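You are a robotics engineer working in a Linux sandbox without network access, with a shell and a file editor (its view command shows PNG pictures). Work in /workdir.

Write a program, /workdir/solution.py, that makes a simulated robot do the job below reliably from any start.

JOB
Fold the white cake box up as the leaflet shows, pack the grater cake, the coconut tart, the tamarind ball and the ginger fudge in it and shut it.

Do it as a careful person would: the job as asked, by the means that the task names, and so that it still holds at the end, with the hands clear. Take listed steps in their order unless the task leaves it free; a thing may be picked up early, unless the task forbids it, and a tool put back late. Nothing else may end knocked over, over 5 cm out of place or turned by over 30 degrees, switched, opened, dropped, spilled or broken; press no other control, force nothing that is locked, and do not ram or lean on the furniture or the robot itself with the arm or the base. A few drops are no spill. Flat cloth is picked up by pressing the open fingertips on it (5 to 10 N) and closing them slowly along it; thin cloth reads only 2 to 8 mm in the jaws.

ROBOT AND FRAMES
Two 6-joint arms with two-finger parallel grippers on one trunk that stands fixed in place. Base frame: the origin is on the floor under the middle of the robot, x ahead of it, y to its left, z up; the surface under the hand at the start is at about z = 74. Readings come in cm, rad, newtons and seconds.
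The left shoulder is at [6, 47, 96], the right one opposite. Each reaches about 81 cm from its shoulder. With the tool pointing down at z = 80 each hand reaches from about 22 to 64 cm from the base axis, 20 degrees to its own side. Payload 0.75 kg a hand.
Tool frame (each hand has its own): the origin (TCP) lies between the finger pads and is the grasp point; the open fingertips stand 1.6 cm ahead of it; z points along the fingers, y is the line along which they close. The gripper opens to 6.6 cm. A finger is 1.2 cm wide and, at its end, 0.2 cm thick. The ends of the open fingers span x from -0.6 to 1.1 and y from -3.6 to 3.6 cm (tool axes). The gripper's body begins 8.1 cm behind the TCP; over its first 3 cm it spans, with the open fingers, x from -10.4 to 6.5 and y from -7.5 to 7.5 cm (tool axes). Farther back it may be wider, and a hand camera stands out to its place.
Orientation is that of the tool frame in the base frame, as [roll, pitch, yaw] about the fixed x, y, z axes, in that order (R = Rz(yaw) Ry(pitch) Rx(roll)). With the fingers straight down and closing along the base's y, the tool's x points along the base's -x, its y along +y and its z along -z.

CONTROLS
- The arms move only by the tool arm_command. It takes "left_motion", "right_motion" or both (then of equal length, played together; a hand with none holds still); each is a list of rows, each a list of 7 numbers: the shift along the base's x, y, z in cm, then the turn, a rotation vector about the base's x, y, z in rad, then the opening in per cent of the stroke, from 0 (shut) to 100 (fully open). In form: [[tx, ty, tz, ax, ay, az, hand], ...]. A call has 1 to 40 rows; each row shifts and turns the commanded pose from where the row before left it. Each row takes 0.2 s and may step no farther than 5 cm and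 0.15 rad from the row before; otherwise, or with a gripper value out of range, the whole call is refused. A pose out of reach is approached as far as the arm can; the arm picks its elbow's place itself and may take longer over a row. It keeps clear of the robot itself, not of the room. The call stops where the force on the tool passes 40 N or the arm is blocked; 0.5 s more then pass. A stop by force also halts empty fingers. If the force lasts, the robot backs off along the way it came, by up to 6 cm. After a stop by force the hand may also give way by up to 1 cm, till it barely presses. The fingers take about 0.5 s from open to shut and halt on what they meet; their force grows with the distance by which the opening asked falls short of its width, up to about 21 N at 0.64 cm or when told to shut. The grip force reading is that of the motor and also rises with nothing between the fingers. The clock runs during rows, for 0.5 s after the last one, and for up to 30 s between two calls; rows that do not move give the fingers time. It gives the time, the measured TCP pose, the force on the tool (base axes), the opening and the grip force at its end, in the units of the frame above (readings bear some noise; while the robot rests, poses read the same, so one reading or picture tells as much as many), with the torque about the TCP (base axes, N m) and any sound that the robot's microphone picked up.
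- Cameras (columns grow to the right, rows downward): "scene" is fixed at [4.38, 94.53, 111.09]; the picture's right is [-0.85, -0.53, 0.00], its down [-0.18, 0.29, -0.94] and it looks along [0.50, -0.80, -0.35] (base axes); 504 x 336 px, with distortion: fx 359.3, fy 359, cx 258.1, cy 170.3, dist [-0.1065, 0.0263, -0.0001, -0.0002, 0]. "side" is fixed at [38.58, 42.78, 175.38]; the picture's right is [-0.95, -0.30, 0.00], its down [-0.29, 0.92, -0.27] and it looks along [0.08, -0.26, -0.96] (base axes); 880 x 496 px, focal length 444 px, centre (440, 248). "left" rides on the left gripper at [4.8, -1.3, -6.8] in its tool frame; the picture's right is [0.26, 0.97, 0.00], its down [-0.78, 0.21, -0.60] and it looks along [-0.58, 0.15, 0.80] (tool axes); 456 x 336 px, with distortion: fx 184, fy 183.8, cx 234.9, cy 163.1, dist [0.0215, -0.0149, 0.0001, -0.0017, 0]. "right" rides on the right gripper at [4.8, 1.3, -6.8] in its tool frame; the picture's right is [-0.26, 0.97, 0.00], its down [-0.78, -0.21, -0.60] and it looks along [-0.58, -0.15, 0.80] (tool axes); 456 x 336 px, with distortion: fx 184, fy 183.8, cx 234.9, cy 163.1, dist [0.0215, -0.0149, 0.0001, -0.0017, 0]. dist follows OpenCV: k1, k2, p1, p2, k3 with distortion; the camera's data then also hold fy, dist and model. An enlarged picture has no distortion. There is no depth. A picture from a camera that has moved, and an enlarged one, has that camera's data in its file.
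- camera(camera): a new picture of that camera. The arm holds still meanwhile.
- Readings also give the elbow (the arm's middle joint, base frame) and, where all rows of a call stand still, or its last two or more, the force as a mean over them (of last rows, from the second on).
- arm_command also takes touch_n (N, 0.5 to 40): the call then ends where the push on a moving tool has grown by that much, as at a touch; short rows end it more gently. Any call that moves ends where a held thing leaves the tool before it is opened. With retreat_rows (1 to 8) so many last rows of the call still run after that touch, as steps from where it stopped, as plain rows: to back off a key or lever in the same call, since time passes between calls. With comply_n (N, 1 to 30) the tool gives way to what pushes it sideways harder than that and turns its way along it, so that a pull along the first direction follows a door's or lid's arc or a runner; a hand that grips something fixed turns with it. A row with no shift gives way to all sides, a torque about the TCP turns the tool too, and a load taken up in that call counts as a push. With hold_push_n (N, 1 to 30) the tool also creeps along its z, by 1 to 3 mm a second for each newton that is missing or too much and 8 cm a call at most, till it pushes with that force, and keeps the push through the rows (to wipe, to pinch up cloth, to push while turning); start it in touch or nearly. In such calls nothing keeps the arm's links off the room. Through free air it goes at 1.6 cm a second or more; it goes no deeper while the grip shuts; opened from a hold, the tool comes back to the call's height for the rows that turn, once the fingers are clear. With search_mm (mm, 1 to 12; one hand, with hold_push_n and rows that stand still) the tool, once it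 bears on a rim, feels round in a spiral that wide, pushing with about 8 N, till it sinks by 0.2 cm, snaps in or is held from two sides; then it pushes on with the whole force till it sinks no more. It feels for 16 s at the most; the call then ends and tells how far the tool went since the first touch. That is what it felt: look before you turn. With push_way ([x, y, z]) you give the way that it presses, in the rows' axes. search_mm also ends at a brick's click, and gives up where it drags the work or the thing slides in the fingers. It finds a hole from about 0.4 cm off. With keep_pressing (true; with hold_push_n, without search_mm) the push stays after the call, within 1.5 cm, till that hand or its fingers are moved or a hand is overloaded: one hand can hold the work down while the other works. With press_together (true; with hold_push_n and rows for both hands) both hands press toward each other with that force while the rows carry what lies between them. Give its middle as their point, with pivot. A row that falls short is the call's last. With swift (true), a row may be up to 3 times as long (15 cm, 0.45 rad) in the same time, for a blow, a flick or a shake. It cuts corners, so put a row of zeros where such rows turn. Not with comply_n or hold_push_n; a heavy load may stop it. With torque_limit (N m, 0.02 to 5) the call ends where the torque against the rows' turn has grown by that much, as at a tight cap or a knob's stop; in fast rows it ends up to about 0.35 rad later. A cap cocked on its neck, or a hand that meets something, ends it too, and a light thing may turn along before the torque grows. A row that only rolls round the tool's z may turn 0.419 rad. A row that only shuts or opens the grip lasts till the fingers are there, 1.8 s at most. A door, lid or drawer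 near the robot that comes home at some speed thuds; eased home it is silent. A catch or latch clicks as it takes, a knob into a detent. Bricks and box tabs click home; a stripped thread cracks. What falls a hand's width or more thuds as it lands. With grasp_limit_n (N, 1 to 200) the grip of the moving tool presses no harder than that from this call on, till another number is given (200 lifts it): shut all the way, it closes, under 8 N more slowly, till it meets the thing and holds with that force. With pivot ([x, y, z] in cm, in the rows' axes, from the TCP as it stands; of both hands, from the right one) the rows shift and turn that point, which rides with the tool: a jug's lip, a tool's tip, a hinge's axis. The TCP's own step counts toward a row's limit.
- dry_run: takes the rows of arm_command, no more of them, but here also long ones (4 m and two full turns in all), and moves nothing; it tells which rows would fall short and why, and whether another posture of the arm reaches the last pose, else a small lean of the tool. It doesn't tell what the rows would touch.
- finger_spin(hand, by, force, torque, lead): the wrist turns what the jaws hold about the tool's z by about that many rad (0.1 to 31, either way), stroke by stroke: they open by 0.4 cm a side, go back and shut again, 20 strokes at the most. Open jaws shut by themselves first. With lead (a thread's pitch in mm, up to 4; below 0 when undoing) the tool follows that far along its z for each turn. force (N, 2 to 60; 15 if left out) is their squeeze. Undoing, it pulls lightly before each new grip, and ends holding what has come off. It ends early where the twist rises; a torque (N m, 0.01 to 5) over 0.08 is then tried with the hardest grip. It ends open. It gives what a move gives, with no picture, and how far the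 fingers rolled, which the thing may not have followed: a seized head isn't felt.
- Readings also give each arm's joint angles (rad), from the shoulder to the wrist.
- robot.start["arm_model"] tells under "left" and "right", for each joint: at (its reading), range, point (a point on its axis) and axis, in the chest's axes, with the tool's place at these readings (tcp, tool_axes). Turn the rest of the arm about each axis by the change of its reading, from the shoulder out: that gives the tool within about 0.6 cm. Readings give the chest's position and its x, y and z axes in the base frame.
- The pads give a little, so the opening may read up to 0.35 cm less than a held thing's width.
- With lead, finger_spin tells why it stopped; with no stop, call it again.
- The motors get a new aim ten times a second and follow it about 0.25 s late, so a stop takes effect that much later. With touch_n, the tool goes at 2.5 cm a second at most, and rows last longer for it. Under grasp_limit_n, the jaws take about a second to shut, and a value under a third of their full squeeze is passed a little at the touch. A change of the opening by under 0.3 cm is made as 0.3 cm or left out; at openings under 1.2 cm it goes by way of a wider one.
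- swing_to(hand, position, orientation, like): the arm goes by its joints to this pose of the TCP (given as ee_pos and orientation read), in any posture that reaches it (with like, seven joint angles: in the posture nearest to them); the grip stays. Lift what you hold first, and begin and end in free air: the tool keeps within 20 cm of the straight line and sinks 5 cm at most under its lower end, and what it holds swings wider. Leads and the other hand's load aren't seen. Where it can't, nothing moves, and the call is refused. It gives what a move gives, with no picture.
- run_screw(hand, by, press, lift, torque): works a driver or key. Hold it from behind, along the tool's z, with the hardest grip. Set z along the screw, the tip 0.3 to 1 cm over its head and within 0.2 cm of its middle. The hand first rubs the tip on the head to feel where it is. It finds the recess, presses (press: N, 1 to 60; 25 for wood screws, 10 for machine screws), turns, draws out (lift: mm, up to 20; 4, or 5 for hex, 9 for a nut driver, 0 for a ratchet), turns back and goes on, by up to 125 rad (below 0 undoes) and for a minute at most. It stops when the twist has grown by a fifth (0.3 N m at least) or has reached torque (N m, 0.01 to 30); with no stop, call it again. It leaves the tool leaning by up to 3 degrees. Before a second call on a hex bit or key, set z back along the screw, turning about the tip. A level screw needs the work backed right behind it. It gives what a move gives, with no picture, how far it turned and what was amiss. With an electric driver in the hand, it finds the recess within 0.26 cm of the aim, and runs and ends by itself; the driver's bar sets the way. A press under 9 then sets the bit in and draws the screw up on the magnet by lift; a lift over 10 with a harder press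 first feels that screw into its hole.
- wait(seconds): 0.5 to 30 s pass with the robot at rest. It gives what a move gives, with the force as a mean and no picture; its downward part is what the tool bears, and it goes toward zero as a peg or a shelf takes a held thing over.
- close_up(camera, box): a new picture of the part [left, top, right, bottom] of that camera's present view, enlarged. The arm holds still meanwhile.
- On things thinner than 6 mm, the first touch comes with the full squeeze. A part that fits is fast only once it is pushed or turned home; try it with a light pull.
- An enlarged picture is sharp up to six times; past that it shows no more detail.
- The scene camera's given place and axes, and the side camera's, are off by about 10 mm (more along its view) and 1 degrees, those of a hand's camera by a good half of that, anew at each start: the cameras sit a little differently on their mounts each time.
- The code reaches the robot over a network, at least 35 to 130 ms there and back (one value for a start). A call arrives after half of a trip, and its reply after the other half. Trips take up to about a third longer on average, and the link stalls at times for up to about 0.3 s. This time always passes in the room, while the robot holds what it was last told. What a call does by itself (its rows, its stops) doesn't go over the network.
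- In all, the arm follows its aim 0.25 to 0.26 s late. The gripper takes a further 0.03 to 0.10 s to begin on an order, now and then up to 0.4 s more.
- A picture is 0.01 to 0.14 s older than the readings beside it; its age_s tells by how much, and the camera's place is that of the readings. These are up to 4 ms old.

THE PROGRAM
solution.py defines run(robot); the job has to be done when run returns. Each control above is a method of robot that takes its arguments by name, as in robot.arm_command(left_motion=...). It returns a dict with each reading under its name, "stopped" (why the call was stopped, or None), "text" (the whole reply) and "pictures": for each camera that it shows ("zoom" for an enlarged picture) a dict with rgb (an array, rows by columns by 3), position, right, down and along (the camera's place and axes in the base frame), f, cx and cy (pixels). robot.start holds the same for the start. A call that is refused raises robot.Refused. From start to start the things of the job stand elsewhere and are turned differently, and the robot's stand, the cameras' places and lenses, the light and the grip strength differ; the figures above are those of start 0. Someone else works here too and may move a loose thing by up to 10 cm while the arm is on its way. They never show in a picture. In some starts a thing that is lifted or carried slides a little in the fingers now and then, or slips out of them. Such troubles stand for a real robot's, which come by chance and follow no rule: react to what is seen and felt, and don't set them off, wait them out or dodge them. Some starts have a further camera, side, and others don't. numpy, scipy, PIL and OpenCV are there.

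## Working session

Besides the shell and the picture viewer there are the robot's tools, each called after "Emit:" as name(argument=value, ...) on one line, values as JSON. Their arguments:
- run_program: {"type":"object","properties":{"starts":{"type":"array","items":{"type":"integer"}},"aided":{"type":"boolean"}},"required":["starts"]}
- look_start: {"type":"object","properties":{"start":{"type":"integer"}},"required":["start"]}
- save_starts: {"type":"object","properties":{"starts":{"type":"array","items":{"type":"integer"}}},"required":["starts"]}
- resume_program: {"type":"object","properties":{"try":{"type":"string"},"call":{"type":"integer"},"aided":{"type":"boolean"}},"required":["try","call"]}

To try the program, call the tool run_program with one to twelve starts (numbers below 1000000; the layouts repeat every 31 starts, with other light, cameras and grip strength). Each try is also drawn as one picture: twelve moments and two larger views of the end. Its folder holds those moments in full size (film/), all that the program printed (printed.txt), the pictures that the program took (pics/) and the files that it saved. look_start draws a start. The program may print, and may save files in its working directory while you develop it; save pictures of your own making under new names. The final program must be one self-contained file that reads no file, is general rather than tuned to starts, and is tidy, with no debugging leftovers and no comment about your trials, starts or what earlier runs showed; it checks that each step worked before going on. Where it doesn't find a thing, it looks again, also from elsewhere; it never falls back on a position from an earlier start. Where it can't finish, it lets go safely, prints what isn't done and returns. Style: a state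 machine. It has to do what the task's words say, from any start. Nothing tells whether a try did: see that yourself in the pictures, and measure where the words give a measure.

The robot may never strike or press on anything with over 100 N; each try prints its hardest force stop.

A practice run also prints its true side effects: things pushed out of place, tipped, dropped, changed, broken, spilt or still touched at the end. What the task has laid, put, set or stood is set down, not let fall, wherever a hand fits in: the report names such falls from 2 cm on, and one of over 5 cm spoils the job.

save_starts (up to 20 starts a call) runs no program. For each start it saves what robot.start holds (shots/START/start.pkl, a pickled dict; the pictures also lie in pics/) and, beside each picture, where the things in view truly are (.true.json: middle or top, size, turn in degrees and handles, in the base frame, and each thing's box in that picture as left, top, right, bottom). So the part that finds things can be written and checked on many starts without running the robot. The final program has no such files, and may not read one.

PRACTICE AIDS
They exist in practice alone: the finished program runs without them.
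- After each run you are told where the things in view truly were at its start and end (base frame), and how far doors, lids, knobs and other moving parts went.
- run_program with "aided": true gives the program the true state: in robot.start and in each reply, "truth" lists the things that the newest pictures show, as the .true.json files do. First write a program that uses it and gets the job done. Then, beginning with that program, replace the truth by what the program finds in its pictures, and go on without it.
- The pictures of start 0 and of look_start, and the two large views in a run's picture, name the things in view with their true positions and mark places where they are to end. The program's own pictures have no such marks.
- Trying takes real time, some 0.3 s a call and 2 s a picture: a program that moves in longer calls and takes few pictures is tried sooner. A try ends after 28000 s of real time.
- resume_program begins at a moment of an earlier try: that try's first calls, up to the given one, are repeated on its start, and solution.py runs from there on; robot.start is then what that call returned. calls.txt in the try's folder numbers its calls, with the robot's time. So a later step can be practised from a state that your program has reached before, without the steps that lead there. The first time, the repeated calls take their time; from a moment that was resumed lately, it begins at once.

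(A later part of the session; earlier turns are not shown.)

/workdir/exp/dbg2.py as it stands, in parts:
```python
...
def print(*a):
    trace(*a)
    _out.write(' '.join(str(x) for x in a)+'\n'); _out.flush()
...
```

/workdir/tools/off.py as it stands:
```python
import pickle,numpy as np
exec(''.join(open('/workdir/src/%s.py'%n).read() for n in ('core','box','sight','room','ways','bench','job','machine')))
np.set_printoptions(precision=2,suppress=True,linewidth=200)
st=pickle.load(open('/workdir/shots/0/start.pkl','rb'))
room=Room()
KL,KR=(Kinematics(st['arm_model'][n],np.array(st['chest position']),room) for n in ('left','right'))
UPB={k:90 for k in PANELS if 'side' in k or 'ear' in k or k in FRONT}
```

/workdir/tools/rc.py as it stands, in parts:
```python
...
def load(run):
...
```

```bash
cd /workdir && cat src/machine.py src/bench.py; cat mk.sh; ls; ls exp | head -50
```

```text
# ---------------------------------------------------------------- the state machine

class Machine(Job):
    """decide() names the state that serves the first goal not yet met; a setback leads to recover() and a new decision."""
    PATIENCE = {'place_blank': 26, 'carry': 16, 'move_tray': 8, 'take_front': 8, 'lift_lid': 8}
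    STIRRED = {'lift_lid': [{'lid': (10, 10)}], 'take_front': [{'lid': (12, 8), 'inner wall': (10, 10)}],
               'soften_back': [{'lid': (8, 8), 'back wall': (6, 8)}], 'lift_front': FRONTS, 'roll_front': FRONTS, 'seat_front': FRONTS,
               'raise_back': LIDS + [{'lid': (8, 8), 'back wall': (6, 8)}], 'shut': LIDS}

    # ------------------------------------------------------------ where things should stand

    def stand(self, phase):
        """Where the box is within reach of both hands for a phase of the work."""
        edge, shoulder = self.room.corner[0], self.right.kin.shoulder

        def at_reach(x, reach, yaw, shift=0):
            return self.box.stood(x, shoulder[1] + np.sqrt(reach ** 2 - (x - shoulder[0]) ** 2) + shift, yaw)
        if phase == 'flat':
            return self.box.stood(max(np.clip(self.room.leaflet_at(22) - 18.5, 39.5, 42.5), edge + 9.5), 22.5, 8)
        if phase in ('front', *FRONT_EARS):
            x = max(39, edge + 9)
            return self.box.stood(x, 24.5 if phase == 'right front ear' and x > 41.5 else 20, -12)
        if phase == 'packing':
            return at_reach(max(35, edge + 6), 62.3, -15)
        if phase == 'shutting':
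            track = np.linspace(self.tray[0], (self.home or self.tray)[0], 4)
            stands = [at_reach(max(36, edge + inside), 65.5, -12, shift) for inside in (10, 8, 6) for shift in range(14)]
            return next((box for box in stands if all(self.gap([box], place, self.tray[1]) > .5 for place in track)), stands[-1])
        x, lid = max(37.5, edge + 6), min(40.5, self.room.leaflet_at(35) - 19) if phase == 'right lid wing' else 45
        return at_reach(x, 65.5, -np.degrees(np.arcsin((lid - x) / 24)))

    @staticmethod
    def gap(boxes, place, yaw, front=8.8):
        """How far a tray at a place is from boxes that reach so far to the front."""
        points = np.array([box.at(x, y) for box in boxes for x in np.linspace(-8.3, 8.3, 5) for y in np.linspace(-front, 8, 6)])
        return (np.abs((points - place) @ yawed(yaw)) - TRAY / 2)[:, :2].max(1).min()

    def tray_goal(self):
        """The nearest place at which the tray is on the table, within reach and out of the way."""
        here, yaw = self.tray
        flat, packing = [self.stand('flat'), self.stand('front')], [self.stand('packing')]

        def cost(place):
            gap = min(self.gap(flat, place, yaw, 20), self.gap(packing, place, yaw))
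            reach = np.linalg.norm((place - self.right.kin.shoulder)[:2])
            return max(0, 2 - gap) + max(0, reach - 60) + 2 * max(0, 8 - self.room.inside(place)) + .1 * np.linalg.norm(place - here)
        best = min((np.array([x, y, TABLE]) for x in range(42, 62, 2) for y in np.arange(-24, 0, 1.5)), key=cost)
        return best if cost(here) > cost(best) + 1 else None

    def draws(self, box, goal):
        """Worthwhile draws (spot, whereto): an end straight to its place, or a swing of a blank that lies far askew."""
        def possible(spot, to):
            way = np.array([box.at(*spot), to])
            reach = np.linalg.norm((way - self.left.kin.shoulder)[:, :2], axis=1)
            return self.room.inside(way) > 0 and 23 < reach.min() and reach.max() < 72 and self.room.off_leaflet(way) > 4
        ends, ears = [(0, -16.5), (0, 31.8)], list(product((-10.6, 10.6), (-11.3, 11.1)))
        direct = [(spot, goal.at(*spot)) for spot in ends]
        if abs(wrapped(goal.yaw - box.yaw)) < 45 and all(possible(*draw) for draw in direct):
            return [(spot, to) for spot, to in direct if np.linalg.norm(to - box.at(*spot)) > 1.5] or direct
        swings = ((spot, box.at(*spot) + np.r_[polar(heading, length), 0])
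                  for spot, heading, length in product(ends + ears, range(0, 360, 30), (7, 16)))
        return [(spot, to) for spot, to in swings if possible(spot, to) and np.linalg.norm((to - self.left.kin.shoulder)[:2]) < 63]

    def next_draw(self):
        """The first of the three draws that bring the flat blank nearest to its stand, past all that is in the way."""
        goal = self.stand('flat')

        def cramp(box):
            rim = box.origin + RIM @ box.axes[:, :2].T
            return max(0, 2.5 - self.room.off_leaflet(rim), 15 - rim[:, 0].min(), 8 - self.room.inside(box.at(*MIDDLE_OF_BLANK)),
                       13 - np.linalg.norm(rim - self.tray[0], axis=1).min())

        def cost(box):
            off = min(.5 * np.linalg.norm(box.origin - goal.origin), 6) + .4 * abs(wrapped(box.yaw - goal.yaw))
            return off + 4 * max(0, cramp(box) - allowed)
        allowed = cramp(goal) + .4 * max(0, self.tries['place_blank'] - 10)
        plans = [(0, self.box, None)]
        for _ in range(3):
            ahead = [(spent, box.drawn(*draw), first or draw) for spent, box, first in plans for draw in self.draws(box, goal)]
            costed = [(.6 * spent + cost(box), box, first) for spent, box, first in ahead]
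            plans = sorted(costed, key=lambda plan: plan[0])[:14] or plans
        if not plans[0][2]:
            raise Setback('the blank is out of reach')
        return plans[0][2]

    def place_blank(self):
        self.draw_blank(*self.next_draw())

    def astray(self, phase, cm, degrees):
        goal = self.stand(phase)
        return np.linalg.norm(goal.origin - self.box.origin) > cm or abs(wrapped(goal.yaw - self.box.yaw)) > degrees

    tray_astray = property(lambda self: self.home and np.linalg.norm(self.tray[0] - self.home[0]) > 2)

    def unfolded(self, names, good, enough):
        """The first of some panels that has not yet stood well; after two tries, less will do."""
        for name in names:
            if self.box.folds[name] >= (good if self.tries[name] < 2 else enough):
                self.done.add(name)
        return next((name for name in names if name not in self.done), None)

    # ------------------------------------------------------------ deciding

    def decide(self):
        for stage in (self.get_ready, self.fold_sides, self.fold_front, self.fold_lid, self.fill, self.finish):
            step = stage()
            if step:
                return step

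    def get_ready(self):
        if 'found' not in self.done:
            return self.find_blank,
        if self.lost:
            return self.find_again,
        if 'left learnt' not in self.done:
            return self.learn_left,
        if not self.tray:
            return self.survey,
        if 'tray placed' not in self.done:
            goal = self.tray_goal()
            if goal is not None and self.tries['move_tray'] < 3:
                return self.move_tray, goal
            self.done.add('tray placed')

    def fold_sides(self):
        side, ear = self.unfolded(SIDES, 85.5, 83), self.unfolded(BACK_EARS, 83, 76)
        if not side and not ear and 'back softened' in self.done:
            return self.holding_front and (self.release_front,)
        if self.holding_front:
            return (self.raise_side, side) if side else (self.turn_ear, ear) if ear else (self.soften_back,)
        if self.astray('flat', 2.2, 6):
            return self.place_blank,
        if 'right learnt' not in self.done:
            return self.learn_right,
        return (self.lift_lid,) if self.box.folds['lid'] < 9 else (self.take_front,)

    def fold_front(self):
        if 'front seated' in self.done:
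            return None
        if self.rolled:
            return self.seat_front,
        ear = self.unfolded(FRONT_EARS, 83, 76)
        if self.astray(ear or 'front', 3.5, 10):
            return self.carry, self.stand(ear or 'front')
        if ear:
            return self.turn_front_ear, ear
        return (self.lift_front,) if self.box.folds['front wall'] < 30 else (self.roll_front,)

    def fold_lid(self):
        wing, flap = self.unfolded(WINGS, 90, 87), self.unfolded(['lid flap'], 45, 40)
        if wing:
            outward = (self.box.at(0, 24) - self.stand(wing).at(0, 24))[0] * (1 if wing == 'right lid wing' else -1)
            if self.astray(wing, 2.5, 12) or outward > 1.2:
                return self.carry, self.stand(wing)
            return self.raise_wing, wing
        if flap or 'back raised' not in self.done:
            if self.astray('left lid wing', 3.5, 15):
                return self.carry, self.stand('left lid wing')
            return (self.raise_flap, flap) if flap else (self.raise_back,)

    def fill(self):
        if 'packed' in self.done:
            return None
        name = next((name for name in SPOTS if name not in self.done), None)
        if not name:
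            return self.check_packing,
        if self.astray('packing', 1.5, 8):
            return self.carry, self.stand('packing')
        return (self.pack if name in self.sweets else self.seek), name

    def finish(self):
        if self.box.closure < CLOSED:
            return (self.carry, self.stand('shutting')) if self.astray('shutting', 2, 8) else (self.shut,)
        if self.tray_astray:
            return self.move_tray, self.home[0]

    # ------------------------------------------------------------ setbacks

    def let_go_of_all(self):
        for hand in self.hands:
            if not (hand is self.right and self.holding_front):
                with suppress(Setback):
                    if self.box and hand.tip[2] < TABLE + self.headroom:
                        hand.let_go(min(max(hand.width + 1.5, 3), STROKE), 5)
                with suppress(Setback):
                    self.withdraw(hand)

    def recover(self, outcomes):
        """Let go, and see how things stand now."""
        self.let_go_of_all()
        self.lifted &= self.holding_front
        if self.box:
            self.expect(slide=1.5, turn=5, bend=3)
            try:
                self.look(self.left, outcomes=outcomes)
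            except Setback:
                self.lost = outcomes

    def find_again(self):
        """Look for the box from elsewhere and all round its old place, with less trust in what was known of it."""
        self.grasp, self.lifted = None, False
        self.let_go_of_all()
        spot = self.box.at(*CHANCE.uniform(-6, 6, 2))
        self.watch(self.left, spot, 30, lambda pose, q: -pose[1][2, 2] + .2 * CHANCE.random())
        views, known = [self.photo(name) for name in ['left'] + [view.name for view in self.fixed]], self.box.level()
        _, shift, turn = self.tracker.search(views, known, 30, 60, 2)
        for box in (known.stood(*(known.origin + shift)[:2], known.yaw + turn), known):
            self.expect(box, slide=3, turn=10, bend=6)
            if self.tracker.update(views, self.lost):
                self.look()
                self.lost = None
                return

    def step(self, state, *arguments):
        """Run one state; False if it has been tried too often."""
        names = [name for name in arguments if isinstance(name, str)]
        key = names[0] if names and state != self.seek else state.__name__
        self.tries[key] += 1
        if self.tries[key] > self.PATIENCE.get(key, 6):
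            return False
        try:
            state(*arguments)
            self.failed.clear()
        except Setback as setback:
            self.failed[self.variant] += 1
            self.sweets = {name: sweet for name, sweet in self.sweets.items() if name not in names}
            print('%s: %s' % (' '.join([state.__name__] + names), setback))
            self.recover(self.STIRRED.get(state.__name__, [{name: (45, 35) for name in names if name in PANELS}]))
        return True

    def run(self):
        step = self.decide()
        while step and self.step(*step):
            step = self.decide()
        self.grasp = None
        self.let_go_of_all()
        if step:
            goals = {'the box is not folded': 'back raised' in self.done, 'the sweets are not all packed': 'packed' in self.done,
                     'the lid is not shut': 'packed' in self.done and self.box.closure >= CLOSED,
                     'the tray is not back in its place': not self.tray_astray}
            print('Gave up at %s: %s.' % (step[0].__name__, ', '.join(text for text, met in goals.items() if not met)))
        else:
            print('The box is folded, packed and shut.')


def run(robot):
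    Machine(robot).run()


# ---------------------------------------------------------------- looking and reaching

class Bench(Rig):
    """The robot with its eyes on the box, and the moves that many steps share."""
    GAZE = unit([-.36, 0, .93])

    def __init__(self, robot):
        super().__init__(robot)
        self.tracker = Tracker({hand.name: hand.kin for hand in self.hands})
        self.busy, self.lifted, self.settled = set(), False, {}
        self.variant, self.failed = None, Counter()
        self.first = [self.view(name, picture) for name, picture in robot.start['pictures'].items()]
        self.fixed = [view for view in self.first if view.joints is None]

    box = property(lambda self: self.tracker.box)
    headroom = property(lambda self: max(self.box.corners()[:, 2].max() - TABLE + 4, 9))

    def view(self, name, picture):
        hand = next((hand for hand in self.hands if hand.name == name), None)
        return self.tracker.aim(View(name, picture, hand.joints, hand in self.busy) if hand else View(name, picture))

    def photo(self, name):
        return self.view(name, self.call('camera', camera=name)['pictures'][name])

    def close_ups(self, points):
        """Enlarged pictures from the fixed cameras of the space round some points."""
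        views = []
        for view in self.fixed:
            pixels = self.tracker.aim(view).project(points[:, None] + np.r_[np.eye(3), -np.eye(3)] * 4).reshape(-1, 2)
            low, high = np.clip(pixels.min(0), 0, view.size - 40), np.clip(pixels.max(0), 40, view.size)
            reply = self.call('close_up', camera=view.name, box=[int(x) for x in (*low, *np.maximum(high, low + 40))])
            views.append(self.view(view.name, reply['pictures']['zoom']))
        return views

    def expect(self, box=None, folds=(), **doubts):
        self.tracker.expect(box, lift=1.5 * self.lifted, folds={**self.settled, **dict(folds)}, **doubts)

    def look(self, *hands, outcomes=({},)):
        """Bring the estimate of the box up to date; by default every hand that is near it takes a picture."""
        self.expect()
        corners = np.concatenate([self.box.folded({name: folds[name][0] for name in folds}).corners() for folds in outcomes])
        hands = hands or [hand for hand in self.hands if np.linalg.norm(corners - hand.p, axis=1).min() < 25]
        views = self.close_ups(corners) + [self.photo(hand.name) for hand in hands]
        if not self.tracker.update(views, outcomes):
            raise Setback('the box is not where it was')
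        return views

    def peer(self, **options):
        """A look past hands that may hide the box; if they do, the expectation stands."""
        with suppress(Setback):
            self.look(**options)

    def viewpoints(self, hand, target, distance):
        """Poses, with their joints, from which a hand's camera looks at a target."""
        other = self.right if hand is self.left else self.left
        for lean, heading, roll in product((5, 22, 40), range(0, 360, 40), range(0, 360, 40)):
            R = yawed(heading) @ spin([0, -np.radians(lean), 0]) @ yawed(roll - heading) @ HANGING
            p = target - distance * R @ self.GAZE
            q = hand.kin.posture(p, R)
            apart = min(np.linalg.norm((p - k * R[:, 2] - other.p + k * other.R[:, 2])[:2]) for k in (0, 15))
            if hand.kin.margin(q, p, R) > .2 and abs(q[3]) < 1.4 and abs(q[5]) < 2.2 and p[2] > TABLE + 10 and apart > 20:
                yield (p, R, STROKE), q

    def watch(self, hand, target, distance, worth):
        """Fly to the viewpoint of a target that is worth most."""
        choices = list(self.viewpoints(hand, target, distance))
        if not choices:
            return False
        hand.fly(max(choices, key=lambda choice: worth(*choice))[0], self.headroom)
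        return True

    def withdraw(self, hand):
        """Take a hand up and out of the other one's way."""
        self.busy.discard(hand)
        place = np.array([36., -18., 96.] if hand is self.right else [34., 36., 98.])
        place[2] = max(place[2], TABLE + self.headroom) if self.box else 100
        hand.fly((place, HANGING, STROKE), self.headroom if self.box else 26)

    def approach(self, hand, way, variants, look=None):
        """Choose the best variant of way(box, ...), fly to its start, and lay it out anew on a look from there."""
        variants = {variant: cost + .1 * (self.failed[variant] > 1) for variant, cost in variants.items()}
        for _ in range(3):
            score, self.variant = hand.kin.best(partial(way, self.box), variants)
            if score < -.35:
                raise Setback('no way for the %s arm' % hand.name)
            start = way(self.box, *self.variant)[0]
            hand.fly(start, self.headroom)
            (look or self.look)()
            poses = way(self.box, *self.variant)
            if np.linalg.norm(poses[0][0] - start[0]) < 2.5:
                hand.reach(poses[0], .6)
                return poses, self.variant
        raise Setback('the box keeps moving')

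    @staticmethod
    def presses(hand, spot, headings=(0, -40, 40, -80, 80), leans=(0, 10, 20, 28, 35, 42)):
        """Variants (heading, lean, flip) for pressing on a spot, leaning about the way from the shoulder."""
        d = spot - hand.kin.shoulder
        return {(np.degrees(np.arctan2(d[1], d[0])) + turn, lean, flip): lean * .002 + abs(turn) * .0003
                for turn in headings for lean in leans for flip in (False, True)}

    def hold_down(self, hand, panel, x, y, force, variants=None):
        """Press on a panel with shut fingertips, and keep pressing."""
        def way(box, *variant):
            return press_way(box.at(x, y, CARD, panel), *variant)
        poses, _ = self.approach(hand, way, variants or self.presses(hand, self.box.at(x, y)))
        hand.reach(poses[1], .3)
        hand.press(force, 8 + int(4 * (poses[2][0][2] - TABLE - TIP)), keep_pressing=True)
        self.busy.add(hand)

    def lift_off(self, hand, height=9):
        self.busy.discard(hand)
        hand.shift(height * UP)

    def slide(self, hand, poses, force):
        """Set the fingertips on a flat thing and slide it over the table."""
        hand.reach(poses[1], .4)
        hand.press(force, 6)
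        p, R = poses[2][:2]
        for _ in range(3):
            rest = np.linalg.norm((p - hand.p)[:2])
            if rest > .4:
                hand.push([(np.r_[p[:2], hand.p[2]], R, None, int(rest / 1.2) + 2)], force)
        hand.shift(9 * UP)
#!/bin/bash
# mk.sh script.py [run call]
cd /workdir && { cat src/core.py src/box.py src/sight.py src/room.py src/ways.py src/bench.py src/job.py src/machine.py exp/dbg2.py "$1"; 
if [ -n "$2" ]; then python3 -c "
import pickle,glob
print('STATE=%r'%pickle.load(open(glob.glob('runs/$2*/states.pkl')[0],'rb'))[$3])"; fi; } > solution.py && python3 -m py_compile solution.py
__pycache__
exp
final.sh
mk.sh
out.txt
pics
runs
shots
solution.py
src
start0
tools
trace.txt
view
all.py
arm.py
core_old.py
crease_back.py
crease_old.py
dbg.py
dbg2.py
e1.py
e10.py
e11.py
e12.py
e13.py
e14.py
e15.py
e16.py
e17.py
e18.py
e19.py
e2.py
e20.py
e21.py
e22.py
e23.py
e24.py
e25.py
e26.py
e27.py
e28.py
e29.py
e3.py
e30.py
e31.py
e32.py
e33.py
e34.py
e35.py
e36.py
e37.py
e38.py
e39.py
e4.py
e40.py
e41.py
e42.py
e43.py
e44.py
e45.py
e46.py
e47.py
e48.py
```

```bash
cd /workdir && cat exp/dbg2.py exp/all.py; cat tools/cp.py; ls runs/220_start3017 | head; python3 tools/cp.py 220_start3017 660 690
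```

```text
import pickle,time,base64,zlib,traceback
np.set_printoptions(precision=2,suppress=True,linewidth=200)
_out=open('out.txt','w')
_tr=open('trace.txt','w')
def trace(*a): _tr.write(' '.join(str(x) for x in a).strip()+'\n'); _tr.flush()
def print(*a):
    trace(*a)
    _out.write(' '.join(str(x) for x in a)+'\n'); _out.flush()
short=lambda k:k.replace('left ','L').replace('right ','R').replace('front','f').replace('back','b').replace(' ','').replace('lidwing','wing').replace('lidflap','flap').replace('innerwall','inner').replace('walltop','top')
class DJob(Machine):
    def __init__(s,robot):
        if globals().get('NOSIDE') and NOSIDE(robot): robot.start['pictures'].pop('side',None)
        s.T={}; s.n=0; s.shown={}; s.fresh=set(); s.looks=[]; s.saved={}; s.tag=''
        if 'STATE' in globals():
            st=pickle.loads(zlib.decompress(base64.b64decode(STATE))); now=dict(robot.start); robot.start.update(st['start']); robot.start['pictures']={}
            Job.__init__(s,robot); s.now=now; s.restore(st)
        else:
            s.start0={k:robot.start[k] for k in ('arm_model','chest position')}
            s.pics0={k:{**v,'rgb':np.full_like(v['rgb'],128)} for k,v in robot.start['pictures'].items() if k in ('scene','side')}
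            Job.__init__(s,robot)
        s.note(robot.start)
    verbose=''
    KEEP=('done','tray','home','sweets','lifted','grasp','n','T','start0','pics0','tries','stands','packed','settled','tops')
    def mark(s):
        t=s.tracker; b=t.box
        st=dict(start=s.start0,own={k:getattr(s,k) for k in s.KEEP if hasattr(s,k)},box=b and (b.origin,b.axes,b.folds),errors=t.errors,P=t.P.astype('f4'),room=dict(vars(s.room)),busy=[h.name for h in s.busy],hands=[(h.opening,h.sense) for h in s.hands])
        s.saved[s.n]=base64.b64encode(zlib.compress(pickle.dumps(st))).decode(); pickle.dump(s.saved,open('states.pkl','wb'))
    def restore(s,st):
        vars(s).update(st['own']); t=s.tracker; t.box=Box(*st['box']); t.errors=st['errors']; t.P=st['P'].astype(float)+1e-7*np.eye(t.SIZE); vars(s.room).update(st['room']); s.busy={getattr(s,n) for n in st['busy']}
        for h,(o,se) in zip(s.hands,st['hands']): h.opening,h.sense,h.kin.errors=o,se,t.errors[t.ARM[h.name]:][:6]
        s.fixed=[s.view(k,v) for k,v in s.pics0.items()]; s.first=None
    def note(s,r):
        for t in r.get('truth',[]):
            n=t['name'].replace('white cake box','box').replace('box ',''); s.T[n]=t; s.fresh.add(n)
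    def call(s,control,**a):
        k=getattr(s,'split',0); keys=[x for x in a if x.endswith('_motion')]
        if k and control=='arm_command' and len(a[keys[0]])>k:
            for i in range(0,len(a[keys[0]]),k):
                r=s.call(control,**{**a,**{x:a[x][i:i+k] for x in keys}})
                if r['stopped']: break
            return r
        r=Job.call(s,control,**a); s.n+=1; s.note(r)
        if control=='arm_command' and s.box:
            for h in s.hands:
                if h.name+'_motion' in a: s.say('%dr'%len(a[h.name+'_motion'])+('P' if 'hold_push_n' in a else '')+(' STOP' if r['stopped'] else ''),h,h.name[0] in s.verbose)
        if getattr(s,'each',None) and control=='arm_command': s.peek('',*s.each)
        for l in r['text'].split('\n'):
            if 'out of reach' in l: print('  !',s.n,l[:5],l[55:170]); break
            if 'heard' in l or 'click' in l or 'thud' in l: print('  !',s.n,l[:100])
        return r
    def view(s,name,picture):
        v=Job.view(s,name,picture); v.picture=picture; return v
    def look(s,*hands,**o):
        s.fresh=set(); t0=time.process_time(); s.expect(slide=0,turn=0,bend=0); t=s.tracker; before=dict(n=s.n,box=(t.box.origin,t.box.axes,t.box.folds),errors=t.errors.copy(),P=t.P.copy(),lifted=s.lifted)
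        update=t.update
        def spy(views,*a):
            before.update(P=t.P.copy(),views=[(v.name,{**v.picture,'rgb':cv2.imencode('.jpg',v.picture['rgb'],[1,97])[1]},v.joints,v.slack) for v in views],T={k:s.T[k] for k in s.fresh}); s.looks.append(before); return update(views,*a)
        t.update=spy
        try: return Job.look(s,*hands,**o)
        finally: t.update=update; s.report('%.1fs'%(time.process_time()-t0))
    def report(s,text=''):
        b=s.box; T=s.T.get('box'); o=[]
        for k in NAMES[1:]:
            e=b.folds[k]; tr=s.T[k].get('now') if k in s.fresh else None; key=e if tr is None else tr
            if abs(key-s.shown.get(k,0))>4 or (tr is not None and abs(e-tr)>7): o.append('%s=%.0f/%s'%(short(k),e,'?' if tr is None else round(tr))); s.shown[k]=key
        d='' if 'box' not in s.fresh else 'd%s %.0f'%((b.at(0,0,.15)-T['centre']).round(1),wrapped(b.yaw-T['yaw']))
        print('  ',s.n,'%.2f'%s.tracker.share,text,'(%.1f %.1f %.0f)'%(*b.origin[:2],b.yaw),d,*o)
    def glance(s,*a):
        f,v=Job.glance(s,*a); print('      see',s.n,*['%s %s %d'%(k.split()[1],(p-s.T[k]['centre'])[:2].round(1) if k in s.T else p.round(1),wrapped(4*(y-s.T[k]['yaw']))/4 if k in s.T and len(SWEETS[k][0])==8 else 0) for k,(p,y) in f.items()]); return f,v
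    def bring(s,name,way):
        w=s.right.width
        try: Job.bring(s,name,way)
        finally: print('      width %.2f'%w)
    def spot_tray(s,*a):
        Job.spot_tray(s,*a); t=s.T.get('cooling tray'); print('      tray',s.room.corner,s.tray[0][:2].round(1),round(s.tray[1]),'true',t and (t['centre'][:2],t['yaw']))
    def approach(s,hand,way,variants,*a):
        poses,v=Job.approach(s,hand,way,variants,*a); m=hand.kin.follow(hand.q,poses)[1]
        print('     ',hand.name[0],np.round(np.array(v,float)).astype(int).tolist(),'m%.2f'%m); return poses,v
    def say(s,t,h=None,loud=True):
        h=h or s.left; B=yawed(s.box.yaw); o=s.box.level().origin; f=lambda v:'('+' '.join('%.1f'%x for x in v)+')'; tips=[B.T@(h.tip+k*h.R[:,1]*h.width/2-o) for k in ((-1,1) if h.width>.8 else (0,))]
        (print if loud else trace)('     ',s.n,t,h.name[0],'w%.2f'%h.width,*map(f,tips),'F',*(B.T@h.force).round().astype(int))
    def peek(s,text='',*names):
        s.fresh=set(); b=s.box; v=s.fixed[-1]; s.tracker.aim(v); c=v.project(b.at(0,getattr(s,'peekY',-6),3)); r=getattr(s,'peekR',55); r=s.call('close_up',camera=v.name,box=[int(x) for x in (c[0]-r*1.3,c[1]-r,c[0]+r*1.3,c[1]+r)])
        print('       >',text,*['%s=%s'%(short(k),round(s.T[k].get('now')) if k in s.fresh else '?') for k in names or FRONT+SIDES],np.round(s.T['box']['centre'][:2],1))
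    def do(s,state,*a):
        s.mark(); print(s.n,state,*[x for x in a if not isinstance(x,(Box,Hand))],'t%d'%s.now['time_s']); getattr(s,state)(*a)
    def step(s,state,*a):
        s.mark(); print(s.n,state.__name__,*[x for x in a if isinstance(x,str)],'t%d'%s.now['time_s'])
        if getattr(s,'until',None)==state.__name__: raise SystemError('until')
        return Machine.step(s,state,*a)
    def close(s):
        s.mark(); print('END',s.n); pickle.dump(s.looks,open('looks.pkl','wb'))
def run(robot):
    j=DJob(robot)
    try: script(j)
    except Exception as e: print('EXC',j.n,traceback.format_exc()[-500:])
    j.close()
def script(j):
    j.run()
import glob,sys
r=glob.glob('/workdir/runs/%s*'%sys.argv[1])[0]; a,b=map(int,sys.argv[2:4])
num=lambda f:int(f.split('/')[-1].split('_')[0])
fs=[f.split('/')[-1] for f in sorted(glob.glob(r+'/pics/*.png'),key=num) if num(f)>0]; k=0
for l in open(r+'/calls.txt'):
    p=''
    if 'camera' in l or 'close_up' in l: p=fs[k]; k+=1
    n=l.split()
    if a<=int(n[0])<=b: print(n[0],p[:-4] or n[1],end='; ')
calls.txt
film
film.png
pics
printed.txt
solution.py
660 1023.2; 661 1029.9; 662 716_zoom; 663 717_zoom; 664 718_left; 665 719_right; 666 1031.8; 667 1033.0; 668 1034.1; 669 1039.3; 670 724_zoom; 671 725_zoom; 672 726_left; 673 727_right; 674 1045.7; 675 729_zoom; 676 730_zoom; 677 731_left; 678 732_right; 679 1050.4; 680 1054.3; 681 1055.8; 682 1057.7; 683 1063.5; 684 1065.6; 685 1070.0; 686 741_zoom; 687 742_zoom; 688 743_left; 689 1075.4; 690 1080.7; 
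```

```bash
cd /workdir && cat src/box.py | sed -n 1,97p; cat tools/pv.py
```

```text
# ---------------------------------------------------------------- the box

CARD = .3


def mirrored(half):
    return half + [(-x, y) for x, y in half[::-1]]


def blank():
    """The flat blank, cm: name -> (parent, point on the crease, way out from it, outline). Y runs toward the lid."""
    panels = {
        'base': (None, (0, 0), (0, 1), mirrored([(8.15, -8.65), (8.15, 8.65)])),
        'front wall': ('base', (0, -8.65), (0, -1), mirrored([(8.25, -13.56), (8.25, -8.65)])),
        'wall top': ('front wall', (0, -13.56), (0, -1), mirrored([(7.85, -14.24), (7.85, -13.56)])),
        'inner wall': ('wall top', (0, -14.24), (0, -1), mirrored([(7.55, -18.87), (7.55, -14.24)])),
        'back wall': ('base', (0, 8.65), (0, 1), mirrored([(8.12, 8.65), (8.12, 13.59)])),
        'lid': ('back wall', (0, 13.59), (0, 1), mirrored([(7.72, 13.59), (7.72, 29.86)])),
        'lid flap': ('lid', (0, 29.86), (0, 1), mirrored([(7.25, 29.86), (6.05, 33.83)]))}
    for side, s in (('left ', -1), ('right ', 1)):
        for name, parent, crease, out, outline in (
                ('side', 'base', (8.15, 0), (1, 0), [(8.15, -8.35), (13.05, -8.35), (13.05, 8.35), (8.15, 8.35)]),
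                ('front ear', side + 'side', (8.15, -8.33), (0, -1),
                 [(8.44, -14.27), (11.8, -14.27), (12.8, -12.3), (12.8, -8.33), (8.44, -8.33)]),
                ('back ear', side + 'side', (8.15, 8.33), (0, 1),
                 [(8.44, 8.33), (12.8, 8.33), (12.8, 11.94), (11.8, 13.92), (8.44, 13.92)]),
                ('lid wing', 'lid', (7.66, 0), (1, 0), [(7.66, 14.2), (9.3, 14.85), (10.15, 15.8), (10.9, 17.1),
                                                        (11.76, 18.66), (11.76, 27.5), (7.66, 29.05)])):
            panels[side + name] = (parent, (s * crease[0], crease[1]), (s * out[0], out[1]),
                                   [(s * x, y) for x, y in outline[::s]])
    return panels


PANELS = blank()
MIDDLE_OF_BLANK = 0, 6.7
RIM = np.array(mirrored([(7.5, -18.9), (12.8, -13), (13, 0), (12.8, 13), (11.8, 27.5), (6, 33.8)]))
DEPTH = {name: ((np.array(outline) - crease) @ out).max() for name, (_, crease, out, outline) in PANELS.items()}


class Box:
    """Where the box stands (middle of the base's underside, axes) and how far each crease is folded, in degrees."""

    def __init__(self, origin, axes, folds=()):
        self.origin, self.axes = np.array(origin, float), axes
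        self.folds = {**dict.fromkeys(PANELS, 0.), **dict(folds)}

    yaw = property(lambda self: np.degrees(np.arctan2(self.axes[1, 0], self.axes[0, 0])))
    closure = property(lambda self: self.folds['back wall'] + self.folds['lid'])

    def folded(self, folds):
        return Box(self.origin, self.axes, {**self.folds, **folds})

    def stood(self, x, y, yaw):
        return Box([x, y, TABLE], yawed(yaw), self.folds)

    def drawn(self, spot, goal):
        """Where the flat blank trails to when a spot of it is drawn straight to a goal."""
        start = self.at(*spot)
        way, lever = complex(*(goal - start)[:2]), complex(*(start - self.at(*MIDDLE_OF_BLANK))[:2])
        askew = np.angle(lever / (way + 1e-9))
        turn = 2 * np.arctan(np.tan(askew / 2) * np.exp(-abs(way * lever) / (abs(lever) ** 2 + 650))) - askew
        return self.stood(*(goal + spin(UP * turn) @ (self.origin - start))[:2], self.yaw + np.degrees(turn))

    def tipped(self, name, angle):
        """The box with its base raised about one of the lid's creases, while the lid stays where it is."""
        point, axes = self.crease(name)
        turn = spin(-axes[:, 1] * np.radians(angle))
        return Box(point + turn @ (self.origin - point), turn @ self.axes, {**self.folds, name: self.folds[name] + angle})

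    def level(self):
        """The box with its base flat on the table, let down about the back crease."""
        point = self.crease('back wall')[0] - yawed(self.yaw) @ [0, PANELS['back wall'][1][1], 0]
        return self.stood(*point[:2], self.yaw)

    def corners(self, names=PANELS):
        return np.array([self.at(x, y, CARD, name) for name in names for x, y in PANELS[name][3]])

    def placement(self, name):
        """Turn and shift that take a panel from the flat blank to where it is."""
        parent, crease, out, _ = PANELS[name]
        if parent is None:
            return self.axes, self.origin
        R, t = self.placement(parent)
        turn, crease = spin(np.radians(self.folds[name]) * np.array([out[1], -out[0], 0.])), np.r_[crease, CARD / 2]
        return R @ turn, t + R @ (crease - turn @ crease)

    def at(self, x, y, z=0., on='base'):
        R, t = self.placement(on)
        return t + R @ [x, y, z]

    def crease(self, name, along=0.):
        """A point under a crease, and axes in which the unfolded panel lies toward -x."""
        parent, (x, y), (u, v), _ = PANELS[name]
        R, t = self.placement(parent)
        return t + R @ [x + along * abs(v), y + along * abs(u), 0], R @ np.array([[-u, v, 0], [-v, -u, 0], [0, 0, 1.]])
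exec(open('/workdir/tools/off.py').read())
import sys,glob
for a in sys.argv[1:]:
    r,n=a.split(':'); L=[l for l in pickle.load(open(glob.glob('/workdir/runs/%s*/looks.pkl'%r)[0],'rb')) if l['n']<=int(n)][-1]
    views=[]
    for name,p,j,sl in L['views']:
        v=View(name,{**p,'rgb':cv2.imdecode(p['rgb'],1)},j); v.slack=sl; v.rgb=cv2.imdecode(p['rgb'],1); views.append(v)
    t=Tracker({'left':KL,'right':KR}); t.box=Box(*L['box']); t.errors=L['errors'].copy(); t.P=L['P'].copy()
    s,sh,x,H=t.fit(views); b=t.state(x,views); print(a,'%.2f'%sh,[(v.name,v.evidence(b).round().astype(int).tolist()) for v in views],{k:round(b.folds[k]) for k in ('back wall','lid','lid flap')},x[36:42].round(2))
    ims=[]
    for v in views:
        im=np.ascontiguousarray(np.uint8(np.clip(np.exp(v.colour)*200,0,255))[...,::-1]); e=v.edges(b,2)
        if e:
            like=(e.like*[.6,1,1,1,.6]).max(1)
            for p,k,l in zip(e.pixels,e.known[:,2],like): cv2.circle(im,tuple(p.astype(int)),2,(255,0,0) if not k else (0,255,0) if l>.25 else (0,0,255),-1)
        ims.append(cv2.resize(im,(400,300)))
    cv2.imwrite('/workdir/view/a.png',np.hstack(ims))
```

```bash
cd /workdir && sed -n 655,686p runs/220_start3017/calls.txt | cut -c1-150; cat > solution.py <<'EOF'
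import numpy as np
def run(robot):
    s=robot.start
    print({k:np.round(s[k],2).tolist() for k in ('left_ee_pos','left_orientation','left_width','left_ft_force','right_ee_pos') if k in s})
    T={}
    for cam in ('scene','left','right'):
        r=robot.camera(camera=cam)
        for t in r['truth']: T[t['name']]=t
    for k,t in T.items():
        if 'box' in k and (k=='white cake box' or 'back' in k or 'lid' in k): print(k,t.get('now'),np.round(t['centre'],2) if 'centre' in t else '', t.get('yaw'))
EOF
```

```text
655 1019.1 s close_up
656 1019.4 s camera
657 1019.5 s camera
658 1020.7 s arm_command
659 1022.2 s arm_command
660 1023.2 s arm_command
661 1029.9 s arm_command
662 1030.0 s close_up
663 1030.2 s close_up
664 1030.4 s camera
665 1030.6 s camera
666 1031.8 s arm_command
667 1033.0 s arm_command
668 1034.1 s arm_command
669 1039.3 s arm_command
670 1039.4 s close_up
671 1039.6 s close_up
672 1039.8 s camera
673 1040.0 s camera
674 1045.7 s arm_command
675 1045.8 s close_up
676 1046.0 s close_up
677 1046.2 s camera
678 1046.4 s camera
679 1050.4 s arm_command
680 1054.3 s arm_command
681 1055.8 s arm_command
682 1057.7 s arm_command
683 1063.5 s arm_command
684 1065.6 s arm_command
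685 1070.0 s arm_command
686 1070.2 s close_up
```

Emit:
resume_program(try="220_start3017", call=669, aided=true)

```text
start 3017: the program ran to its end; ended at 1040 s after 3 calls; force stops 0; side effects: sweet tray was pushed out of place; sweet box front is still touched; sweet box lid is still touched; picture: runs/222_start3017/film.png
truly, at the start (base frame, cm): white cake box middle [47.7, 29.3, 74.1], turned 35.0 degrees; grater cake middle [43.5, 1.4, 75.5], turned -133.0 degrees; white cake box inside top [47.6, 29.5, 74.3], turned 35.0 degrees; coconut tart middle [37.7, -4.1, 75.4], turned -137.0 degrees; tamarind ball middle [49.3, -4.7, 75.7], turned -137.0 degrees; ginger fudge middle [43.5, -10.2, 75.4], turned -57.0 degrees; cooling tray middle [43.5, -4.4, 74.6], turned -137.0 degrees; white cake box left side middle [39.0, 23.2, 74.1], turned to 0.0 degrees (shut 90.0, open 0.0); white cake box left back ear middle [32.7, 32.3, 74.1], turned to 0.0 degrees (shut 90.0, open 0.0); white cake box left front ear middle [45.5, 14.0, 74.1], turned to -0.0 degrees (shut 90.0, open 0.0); white cake box back wall middle [41.3, 38.4, 74.1], turned to -0.0 degrees (shut 90.0, open 0.0); white cake box left lid wing middle [27.1, 41.8, 74.1], turned to 0.0 degrees (shut 90.0, open 0.0); white cake box front wall middle [54.1, 20.3, 74.1], turned to -0.0 degrees (shut 90.0, open 0.0); white cake box lid middle [35.2, 47.1, 74.1], turned to 0.0 degrees (shut 90.0, open 0.0); white cake box wall top middle [55.7, 18.0, 74.1], turned to -0.0 degrees (shut 90.0, open 0.0); white cake box inner wall middle [57.3, 15.7, 74.1], turned to 0.0 degrees (shut 90.0, open 0.0)
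truly, at the end (base frame, cm): white cake box middle [36.2, 20.6, 74.1], turned -13.0 degrees; grater cake middle [39.5, 21.9, 75.4], turned -103.0 degrees; white cake box inside top [36.2, 20.7, 74.3], turned -13.0 degrees; coconut tart middle [32.3, 17.7, 75.3], turned -110.0 degrees; tamarind ball middle [38.5, 17.0, 75.6], turned -110.0 degrees; ginger fudge middle [33.8, 24.2, 75.3], turned -103.0 degrees; white cake box wall top middle [34.3, 12.5, 79.0], turned to 90.6 degrees (shut 90.0, open 0.0); white cake box front wall middle [34.2, 12.1, 76.6], turned to 89.5 degrees (shut 90.0, open 0.0); white cake box inner wall middle [34.4, 12.8, 76.6], turned to 88.6 degrees (shut 90.0, open 0.0); white cake box lid middle [37.2, 24.9, 86.1], turned to 30.4 degrees (shut 90.0, open 0.0); white cake box back wall middle [38.2, 29.0, 76.6], turned to 90.5 degrees (shut 90.0, open 0.0); white cake box right front ear middle [39.4, 11.3, 76.6], turned to 89.6 degrees (shut 90.0, open 0.0); white cake box left front ear middle [29.2, 13.7, 76.6], turned to 89.6 degrees (shut 90.0, open 0.0); white cake box left back ear middle [32.8, 29.9, 76.6], turned to 90.0 degrees (shut 90.0, open 0.0); white cake box right back ear middle [43.3, 27.5, 76.6], turned to 90.0 degrees (shut 90.0, open 0.0); white cake box left lid wing middle [29.7, 24.8, 85.4], turned to 102.8 degrees (shut 90.0, open 0.0)
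truly, parts that move: white cake box left side turns from 90 (shut) to 0 (open) degrees: 0 at the start, 0 to 148.3 on the way, 89.5 at the end; white cake box left back ear turns from 90 (shut) to 0 (open) degrees: 0 at the start, -28.1 to 156.4 on the way, 90 at the end; white cake box left front ear turns from 90 (shut) to 0 (open) degrees: -0 at the start, -27.8 to 160.3 on the way, 89.6 at the end; white cake box back wall turns from 90 (shut) to 0 (open) degrees: -0 at the start, -2.7 to 90.5 on the way, 90.5 at the end; white cake box left lid wing turns from 90 (shut) to 0 (open) degrees: 0 at the start, 0 to 172 on the way, 102.8 at the end; white cake box front wall turns from 90 (shut) to 0 (open) degrees: -0 at the start, -3.8 to 91 on the way, 89.5 at the end; white cake box lid turns from 90 (shut) to 0 (open) degrees: 0 at the start, -1 to 55.7 on the way, 30.4 at the end; white cake box wall top turns from 90 (shut) to 0 (open) degrees: -0 at the start, -6.7 to 97.3 on the way, 90.6 at the end
{'left_ee_pos': [37.78, 28.92, 82.33], 'left_orientation': [2.35, -0.02, -0.27], 'left_width': 0.0, 'left_ft_force': [10.2, 2.3, -6.6], 'right_ee_pos': [33.83, 10.06, 78.73]}
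white cake box None [36.2 20.6 74.1] -13.0
white cake box lid 30.4 [37.2 24.9 86.1] None
white cake box back wall 90.5 [38.2 29.  76.6] None
white cake box left back ear 90.0 [32.8 29.9 76.6] None
white cake box right back ear 90.0 [43.3 27.5 76.6] None
white cake box left lid wing 102.8 [29.7 24.8 85.4] None
```

Emit:
resume_program(try="220_start3017", call=674, aided=true)

```text
start 3017: the program ran to its end; ended at 1046 s after 3 calls; force stops 0; side effects: sweet tray was pushed out of place; sweet box lid is still touched; sweet box flap is still touched; picture: runs/223_start3017/film.png
truly, at the start (base frame, cm): white cake box middle [47.7, 29.3, 74.1], turned 35.0 degrees; grater cake middle [43.5, 1.4, 75.5], turned -133.0 degrees; white cake box inside top [47.6, 29.5, 74.3], turned 35.0 degrees; coconut tart middle [37.7, -4.1, 75.4], turned -137.0 degrees; tamarind ball middle [49.3, -4.7, 75.7], turned -137.0 degrees; ginger fudge middle [43.5, -10.2, 75.4], turned -57.0 degrees; cooling tray middle [43.5, -4.4, 74.6], turned -137.0 degrees; white cake box left side middle [39.0, 23.2, 74.1], turned to 0.0 degrees (shut 90.0, open 0.0); white cake box left back ear middle [32.7, 32.3, 74.1], turned to 0.0 degrees (shut 90.0, open 0.0); white cake box left front ear middle [45.5, 14.0, 74.1], turned to -0.0 degrees (shut 90.0, open 0.0); white cake box back wall middle [41.3, 38.4, 74.1], turned to -0.0 degrees (shut 90.0, open 0.0); white cake box left lid wing middle [27.1, 41.8, 74.1], turned to 0.0 degrees (shut 90.0, open 0.0); white cake box front wall middle [54.1, 20.3, 74.1], turned to -0.0 degrees (shut 90.0, open 0.0); white cake box lid middle [35.2, 47.1, 74.1], turned to 0.0 degrees (shut 90.0, open 0.0); white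 cake box wall top middle [55.7, 18.0, 74.1], turned to -0.0 degrees (shut 90.0, open 0.0); white cake box inner wall middle [57.3, 15.7, 74.1], turned to 0.0 degrees (shut 90.0, open 0.0)
truly, at the end (base frame, cm): white cake box middle [36.3, 20.6, 74.1], turned -13.0 degrees; grater cake middle [39.6, 21.7, 75.4], turned -103.0 degrees; white cake box inside top [36.3, 20.8, 74.3], turned -13.0 degrees; coconut tart middle [32.4, 17.6, 75.3], turned -110.0 degrees; tamarind ball middle [38.6, 17.2, 75.6], turned -110.0 degrees; ginger fudge middle [33.9, 24.0, 75.3], turned -104.0 degrees; white cake box wall top middle [34.4, 12.5, 79.1], turned to 89.7 degrees (shut 90.0, open 0.0); white cake box front wall middle [34.3, 12.1, 76.6], turned to 89.4 degrees (shut 90.0, open 0.0); white cake box lid flap middle [34.4, 12.5, 80.9], turned to 59.4 degrees (shut 90.0, open 0.0); white cake box inner wall middle [34.5, 12.8, 76.6], turned to 89.5 degrees (shut 90.0, open 0.0); white cake box lid middle [36.5, 21.5, 80.7], turned to 81.7 degrees (shut 90.0, open 0.0); white cake box back wall middle [38.3, 29.2, 76.6], turned to 86.4 degrees (shut 90.0, open 0.0); white cake box right back ear middle [43.5, 27.5, 76.6], turned to 89.4 degrees (shut 90.0, open 0.0); white cake box left back ear middle [32.9, 30.0, 76.6], turned to 89.3 degrees (shut 90.0, open 0.0); white cake box right lid wing middle [43.5, 19.2, 79.0], turned to 101.9 degrees (shut 90.0, open 0.0); white cake box left lid wing middle [29.2, 22.6, 79.0], turned to 101.9 degrees (shut 90.0, open 0.0)
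truly, parts that move: white cake box left side turns from 90 (shut) to 0 (open) degrees: 0 at the start, 0 to 89.5 on the way, 89.5 at the end; white cake box left back ear turns from 90 (shut) to 0 (open) degrees: 0 at the start, 0 to 90 on the way, 89.3 at the end; white cake box left front ear turns from 90 (shut) to 0 (open) degrees: -0 at the start, -0 to -0 on the way, -0 at the end; white cake box back wall turns from 90 (shut) to 0 (open) degrees: -0 at the start, -0 to 90.5 on the way, 86.4 at the end; white cake box left lid wing turns from 90 (shut) to 0 (open) degrees: 0 at the start, 0 to 102.8 on the way, 101.9 at the end; white cake box front wall turns from 90 (shut) to 0 (open) degrees: -0 at the start, -0 to 89.5 on the way, 89.4 at the end; white cake box lid turns from 90 (shut) to 0 (open) degrees: 0 at the start, 0 to 81.7 on the way, 81.7 at the end; white cake box wall top turns from 90 (shut) to 0 (open) degrees: -0 at the start, -0 to 90.6 on the way, 89.7 at the end
{'left_ee_pos': [37.61, 26.86, 82.37], 'left_orientation': [2.51, -0.04, -0.27], 'left_width': 6.21, 'left_ft_force': [-6.8, 2.4, 27.7], 'right_ee_pos': [33.83, 10.02, 78.62]}
white cake box None [36.3 20.6 74.1] -13.0
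white cake box lid flap 59.4 [34.4 12.5 80.9] None
white cake box lid 81.7 [36.5 21.5 80.7] None
white cake box back wall 86.4 [38.3 29.2 76.6] None
white cake box right back ear 89.4 [43.5 27.5 76.6] None
white cake box left back ear 89.3 [32.9 30.  76.6] None
white cake box right lid wing 101.9 [43.5 19.2 79. ] None
white cake box left lid wing 101.9 [29.2 22.6 79. ] None
```

```bash
cd /workdir && tail -22 runs/221_start3017/out.txt; python3 -c "
import pickle;print(list(pickle.load(open('runs/221_start3017/states.pkl','rb')))[-6:])"; sed -n '/^class Hand/,$p' src/core.py
```

```text
      see 612 fudge [-0.3  0.1] 6 cake [-0.2  0.7] 1 ball [-0.4  0.5] 0 tart [-0.5  0.6] 0
612 carry t949
   617 0.87 0.2s (34.9 8.0 -15) d[-0.1  0.   0.1] -0
      l [3, -10, 0] m0.25
   626 0.91 0.2s (36.0 20.1 -12) d[-0.1 -0.1  0.1] -0
626 shut t970
   632 0.83 0.3s (36.0 20.1 -12) d[-0.1 -0.1  0.1] -0
      r [0, 48, 0] m0.11
   640 0.82 0.3s (36.1 20.3 -12) d[-0.1 -0.1  0.1] -0
      l [0, 0] m0.49
   648 0.75 2.2s (36.0 20.3 -12) d[-0.2  0.   0. ] -0 bwall=90/90 lid=34/33
   653 0.63 1.9s (36.0 20.3 -12) d[-0.2 -0.1  0.1] -0 lid=64/62
   662 0.78 1.8s (36.4 20.5 -13) d[-0.2 -0.   0.1] 0 lid=93/95 flap=85/85
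   667 0.91 3.4s (36.3 20.9 -13) d[-0.2 -0.1  0.1] 0
667 move_tray t1033
      see 670
      tray [ 25. -31.] [ 49.4 -13.8] 42 true ([49.8, -14.2], -137.0)
      r [37, 10, 1] m0.34
      see 682
      tray [ 25. -31.] [42.2 -4.3] 42 true ([42.6, -4.6], -138.0)
The box is folded, packed and shut.
END 687
[588, 607, 612, 626, 667, 687]
class Hand:
    """One arm: its readings, the opening last asked of it and the way in which each joint last moved."""

    def __init__(self, rig, name, start):
        self.rig, self.name = rig, name
        self.kin = Kinematics(start['arm_model'][name], np.array(start['chest position']), rig.room)
        self.opening, self.sense = min(STROKE, self.width), np.zeros(6)

    @property
    def pose(self):
        """Where the tool truly is."""
        p, angles = (np.array(self.rig.now[self.name + key], float) for key in ('_ee_pos', '_orientation'))
        return self.kin.displaced(self.joints, self.kin.errors, p, Rotation.from_euler('xyz', angles).as_matrix())

    p = property(lambda self: self.pose[0])
    R = property(lambda self: self.pose[1])
    joints = property(lambda self: np.array(self.rig.now[self.name + '_joint angles'])[Kinematics.JOINTS])
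    q = property(lambda self: self.joints + self.kin.errors)
    tip = property(lambda self: self.p + TIP * self.R[:, 2])
    width = property(lambda self: self.rig.now[self.name + '_width'])
    force = property(lambda self: np.array(self.rig.now[self.name + '_ft_force']))

    def poses(self, way, step):
        """Short steps from here through waypoints (position, orientation, opening[, least rows]); None keeps a value."""
        p, R, w = self.p, self.R, self.opening
        yield p, R, w
        for P, Q, W, *least in way:
            P, Q, W = (p if P is None else P), (R if Q is None else Q), (w if W is None else W)
            turn = rotvec(Q @ R.T)
            n = int(max(np.ceil(np.linalg.norm(P - p) / step), np.ceil(np.linalg.norm(turn) / .13), 1, *least))
            for k in np.arange(1, n + 1) / n:
                yield p + (P - p) * k, spin(turn * k) @ R, w + (W - w) * k
            p, R, w = P, Q, W

    def rows(self, way, step):
        """Rows for a way, each ahead of the wanted pose by what the joints' friction takes."""
        rows, q, last = [], self.q, None
        for p, R, w in self.poses(way, step):
            q, before = self.kin.postures(p, R, q)[0], q
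            if last:
                self.sense = np.clip(self.sense + (q - before) / .0015, -1, 1)
            aim = self.kin.command(q, p, R, self.sense)
            if last:
                shift, turn = aim[0] - last[0], rotvec(aim[1] @ last[1].T)
                n = int(max(np.linalg.norm(shift) / 4.9, np.linalg.norm(turn) / .149)) + 1
                rows += [[float(x) for x in (*shift / n, *turn / n, np.clip(w / STROKE * 100, 0, 100))]] * n
            last, self.opening = aim, w
        return rows

    def move(self, way, **options):
        self.rig.move({self: way}, **options)

    def shift(self, d, opening=None, rows=1, **options):
        self.move([(self.p + d, None, opening, rows)], **options)

    def grip(self, opening, rows=4, **options):
        self.move([(None, None, opening, rows)], **options)

    def push(self, way, force, toward=-UP, **options):
        """Follow a way while pushing with a force."""
        self.move(way, hold_push_n=force, push_way=[float(x) for x in toward], **options)

    def press(self, force, rows=8, **options):
        self.push([(None, None, None, rows)], force, **options)

    def reach(self, pose, within=.2):
        """Go to a pose through free air, and trim till the reading agrees."""
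        p, R, opening = pose[:3]
        for _ in range(3):
            self.move([(p, R, opening, 2)])
            if np.linalg.norm(p - self.p) < within and np.linalg.norm(rotvec(R @ self.R.T)) < within / 6:
                return
        if np.linalg.norm(p - self.p) > within + 1.2:
            raise Setback('the %s hand did not get to its pose' % self.name)

    def flight(self, pose, height):
        """The way up to a height over the table or more, across to above a pose while the wrist turns, and down to it."""
        (p, R, opening), q0 = pose[:3], self.q
        q = self.kin.posture(p, R)
        n = int(np.abs(q - q0).max() / .4) + 1

        def way(z):
            a, b = (np.r_[x[:2], max(x[2], TABLE + z)] for x in (self.p, p))
            across = [(a + (b - a) * k / n, self.kin.orientation(q0 + (q - q0) * k / n), opening) for k in range(1, n)]
            high = [(a, self.R, None)] + across + [(b, R, opening)]
            return [(self.kin.drawn_in(P, Q), Q, W) for P, Q, W in high] + [(p, R, opening)]
        return max(map(way, height + np.array([0, 5, 10])), key=lambda poses: min(self.kin.follow(q0, poses)[1], .05))

    def fly(self, pose, height):
        """Go to a pose over everything; an arm that sticks at the end of its reach draws in and tries again."""
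        for _ in range(3):
            self.move(self.flight(pose, height), step=3.5)
            if np.linalg.norm(pose[0] - self.p) < 5:
                return
            self.shift(3 * unit(self.kin.shoulder - self.p) + 2 * UP)
        raise Setback('the %s hand did not get through' % self.name)

    def let_go(self, opening=3.5, back=6.):
        self.move([(None, None, opening, 3), (self.p - back * self.R[:, 2], None, None, 3)])


class Rig:
    """The robot with its latest readings."""

    def __init__(self, robot):
        self.robot, self.now, self.room, self.clicks = robot, dict(robot.start), Room(), 0
        self.hands = self.left, self.right = Hand(self, 'left', robot.start), Hand(self, 'right', robot.start)

    def call(self, control, **arguments):
        try:
            reply = getattr(self.robot, control)(**arguments)
        except self.robot.Refused as refusal:
            raise Setback(str(refusal)) from refusal
        self.now.update(reply)
        self.clicks += sum(line.count('click') for line in reply['text'].splitlines() if line.startswith('heard'))
        return reply

    def move(self, ways, step=2., laden=False, **options):
        """Play the hands' ways together. Card may slip from between the fingers on the way, a load may not."""
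        rows = {hand: hand.rows(way, step) for hand, way in ways.items()}
        before = {hand: hand.q for hand in ways}
        n = max(map(len, rows.values()))
        for own in rows.values():
            own += [[0.] * 6 + own[-1][6:]] * (n - len(own))
        k = 0
        while k < n:
            reply = self.call('arm_command', **{h.name + '_motion': r[k:k + 40] for h, r in rows.items()}, **options)
            lost = not laden and re.search(r'row (\d+).*left the tool', reply['text'])
            if reply['stopped']:
                for hand in ways:
                    hand.sense = np.zeros(6)
                if not lost:
                    raise Setback(reply['stopped'])
            k += max(int(lost[1]), 1) if lost else 40
        if 'hold_push_n' in options:
            for hand, q in before.items():
                hand.sense = np.clip(hand.sense + (hand.q - q) / .003, -1, 1)
```

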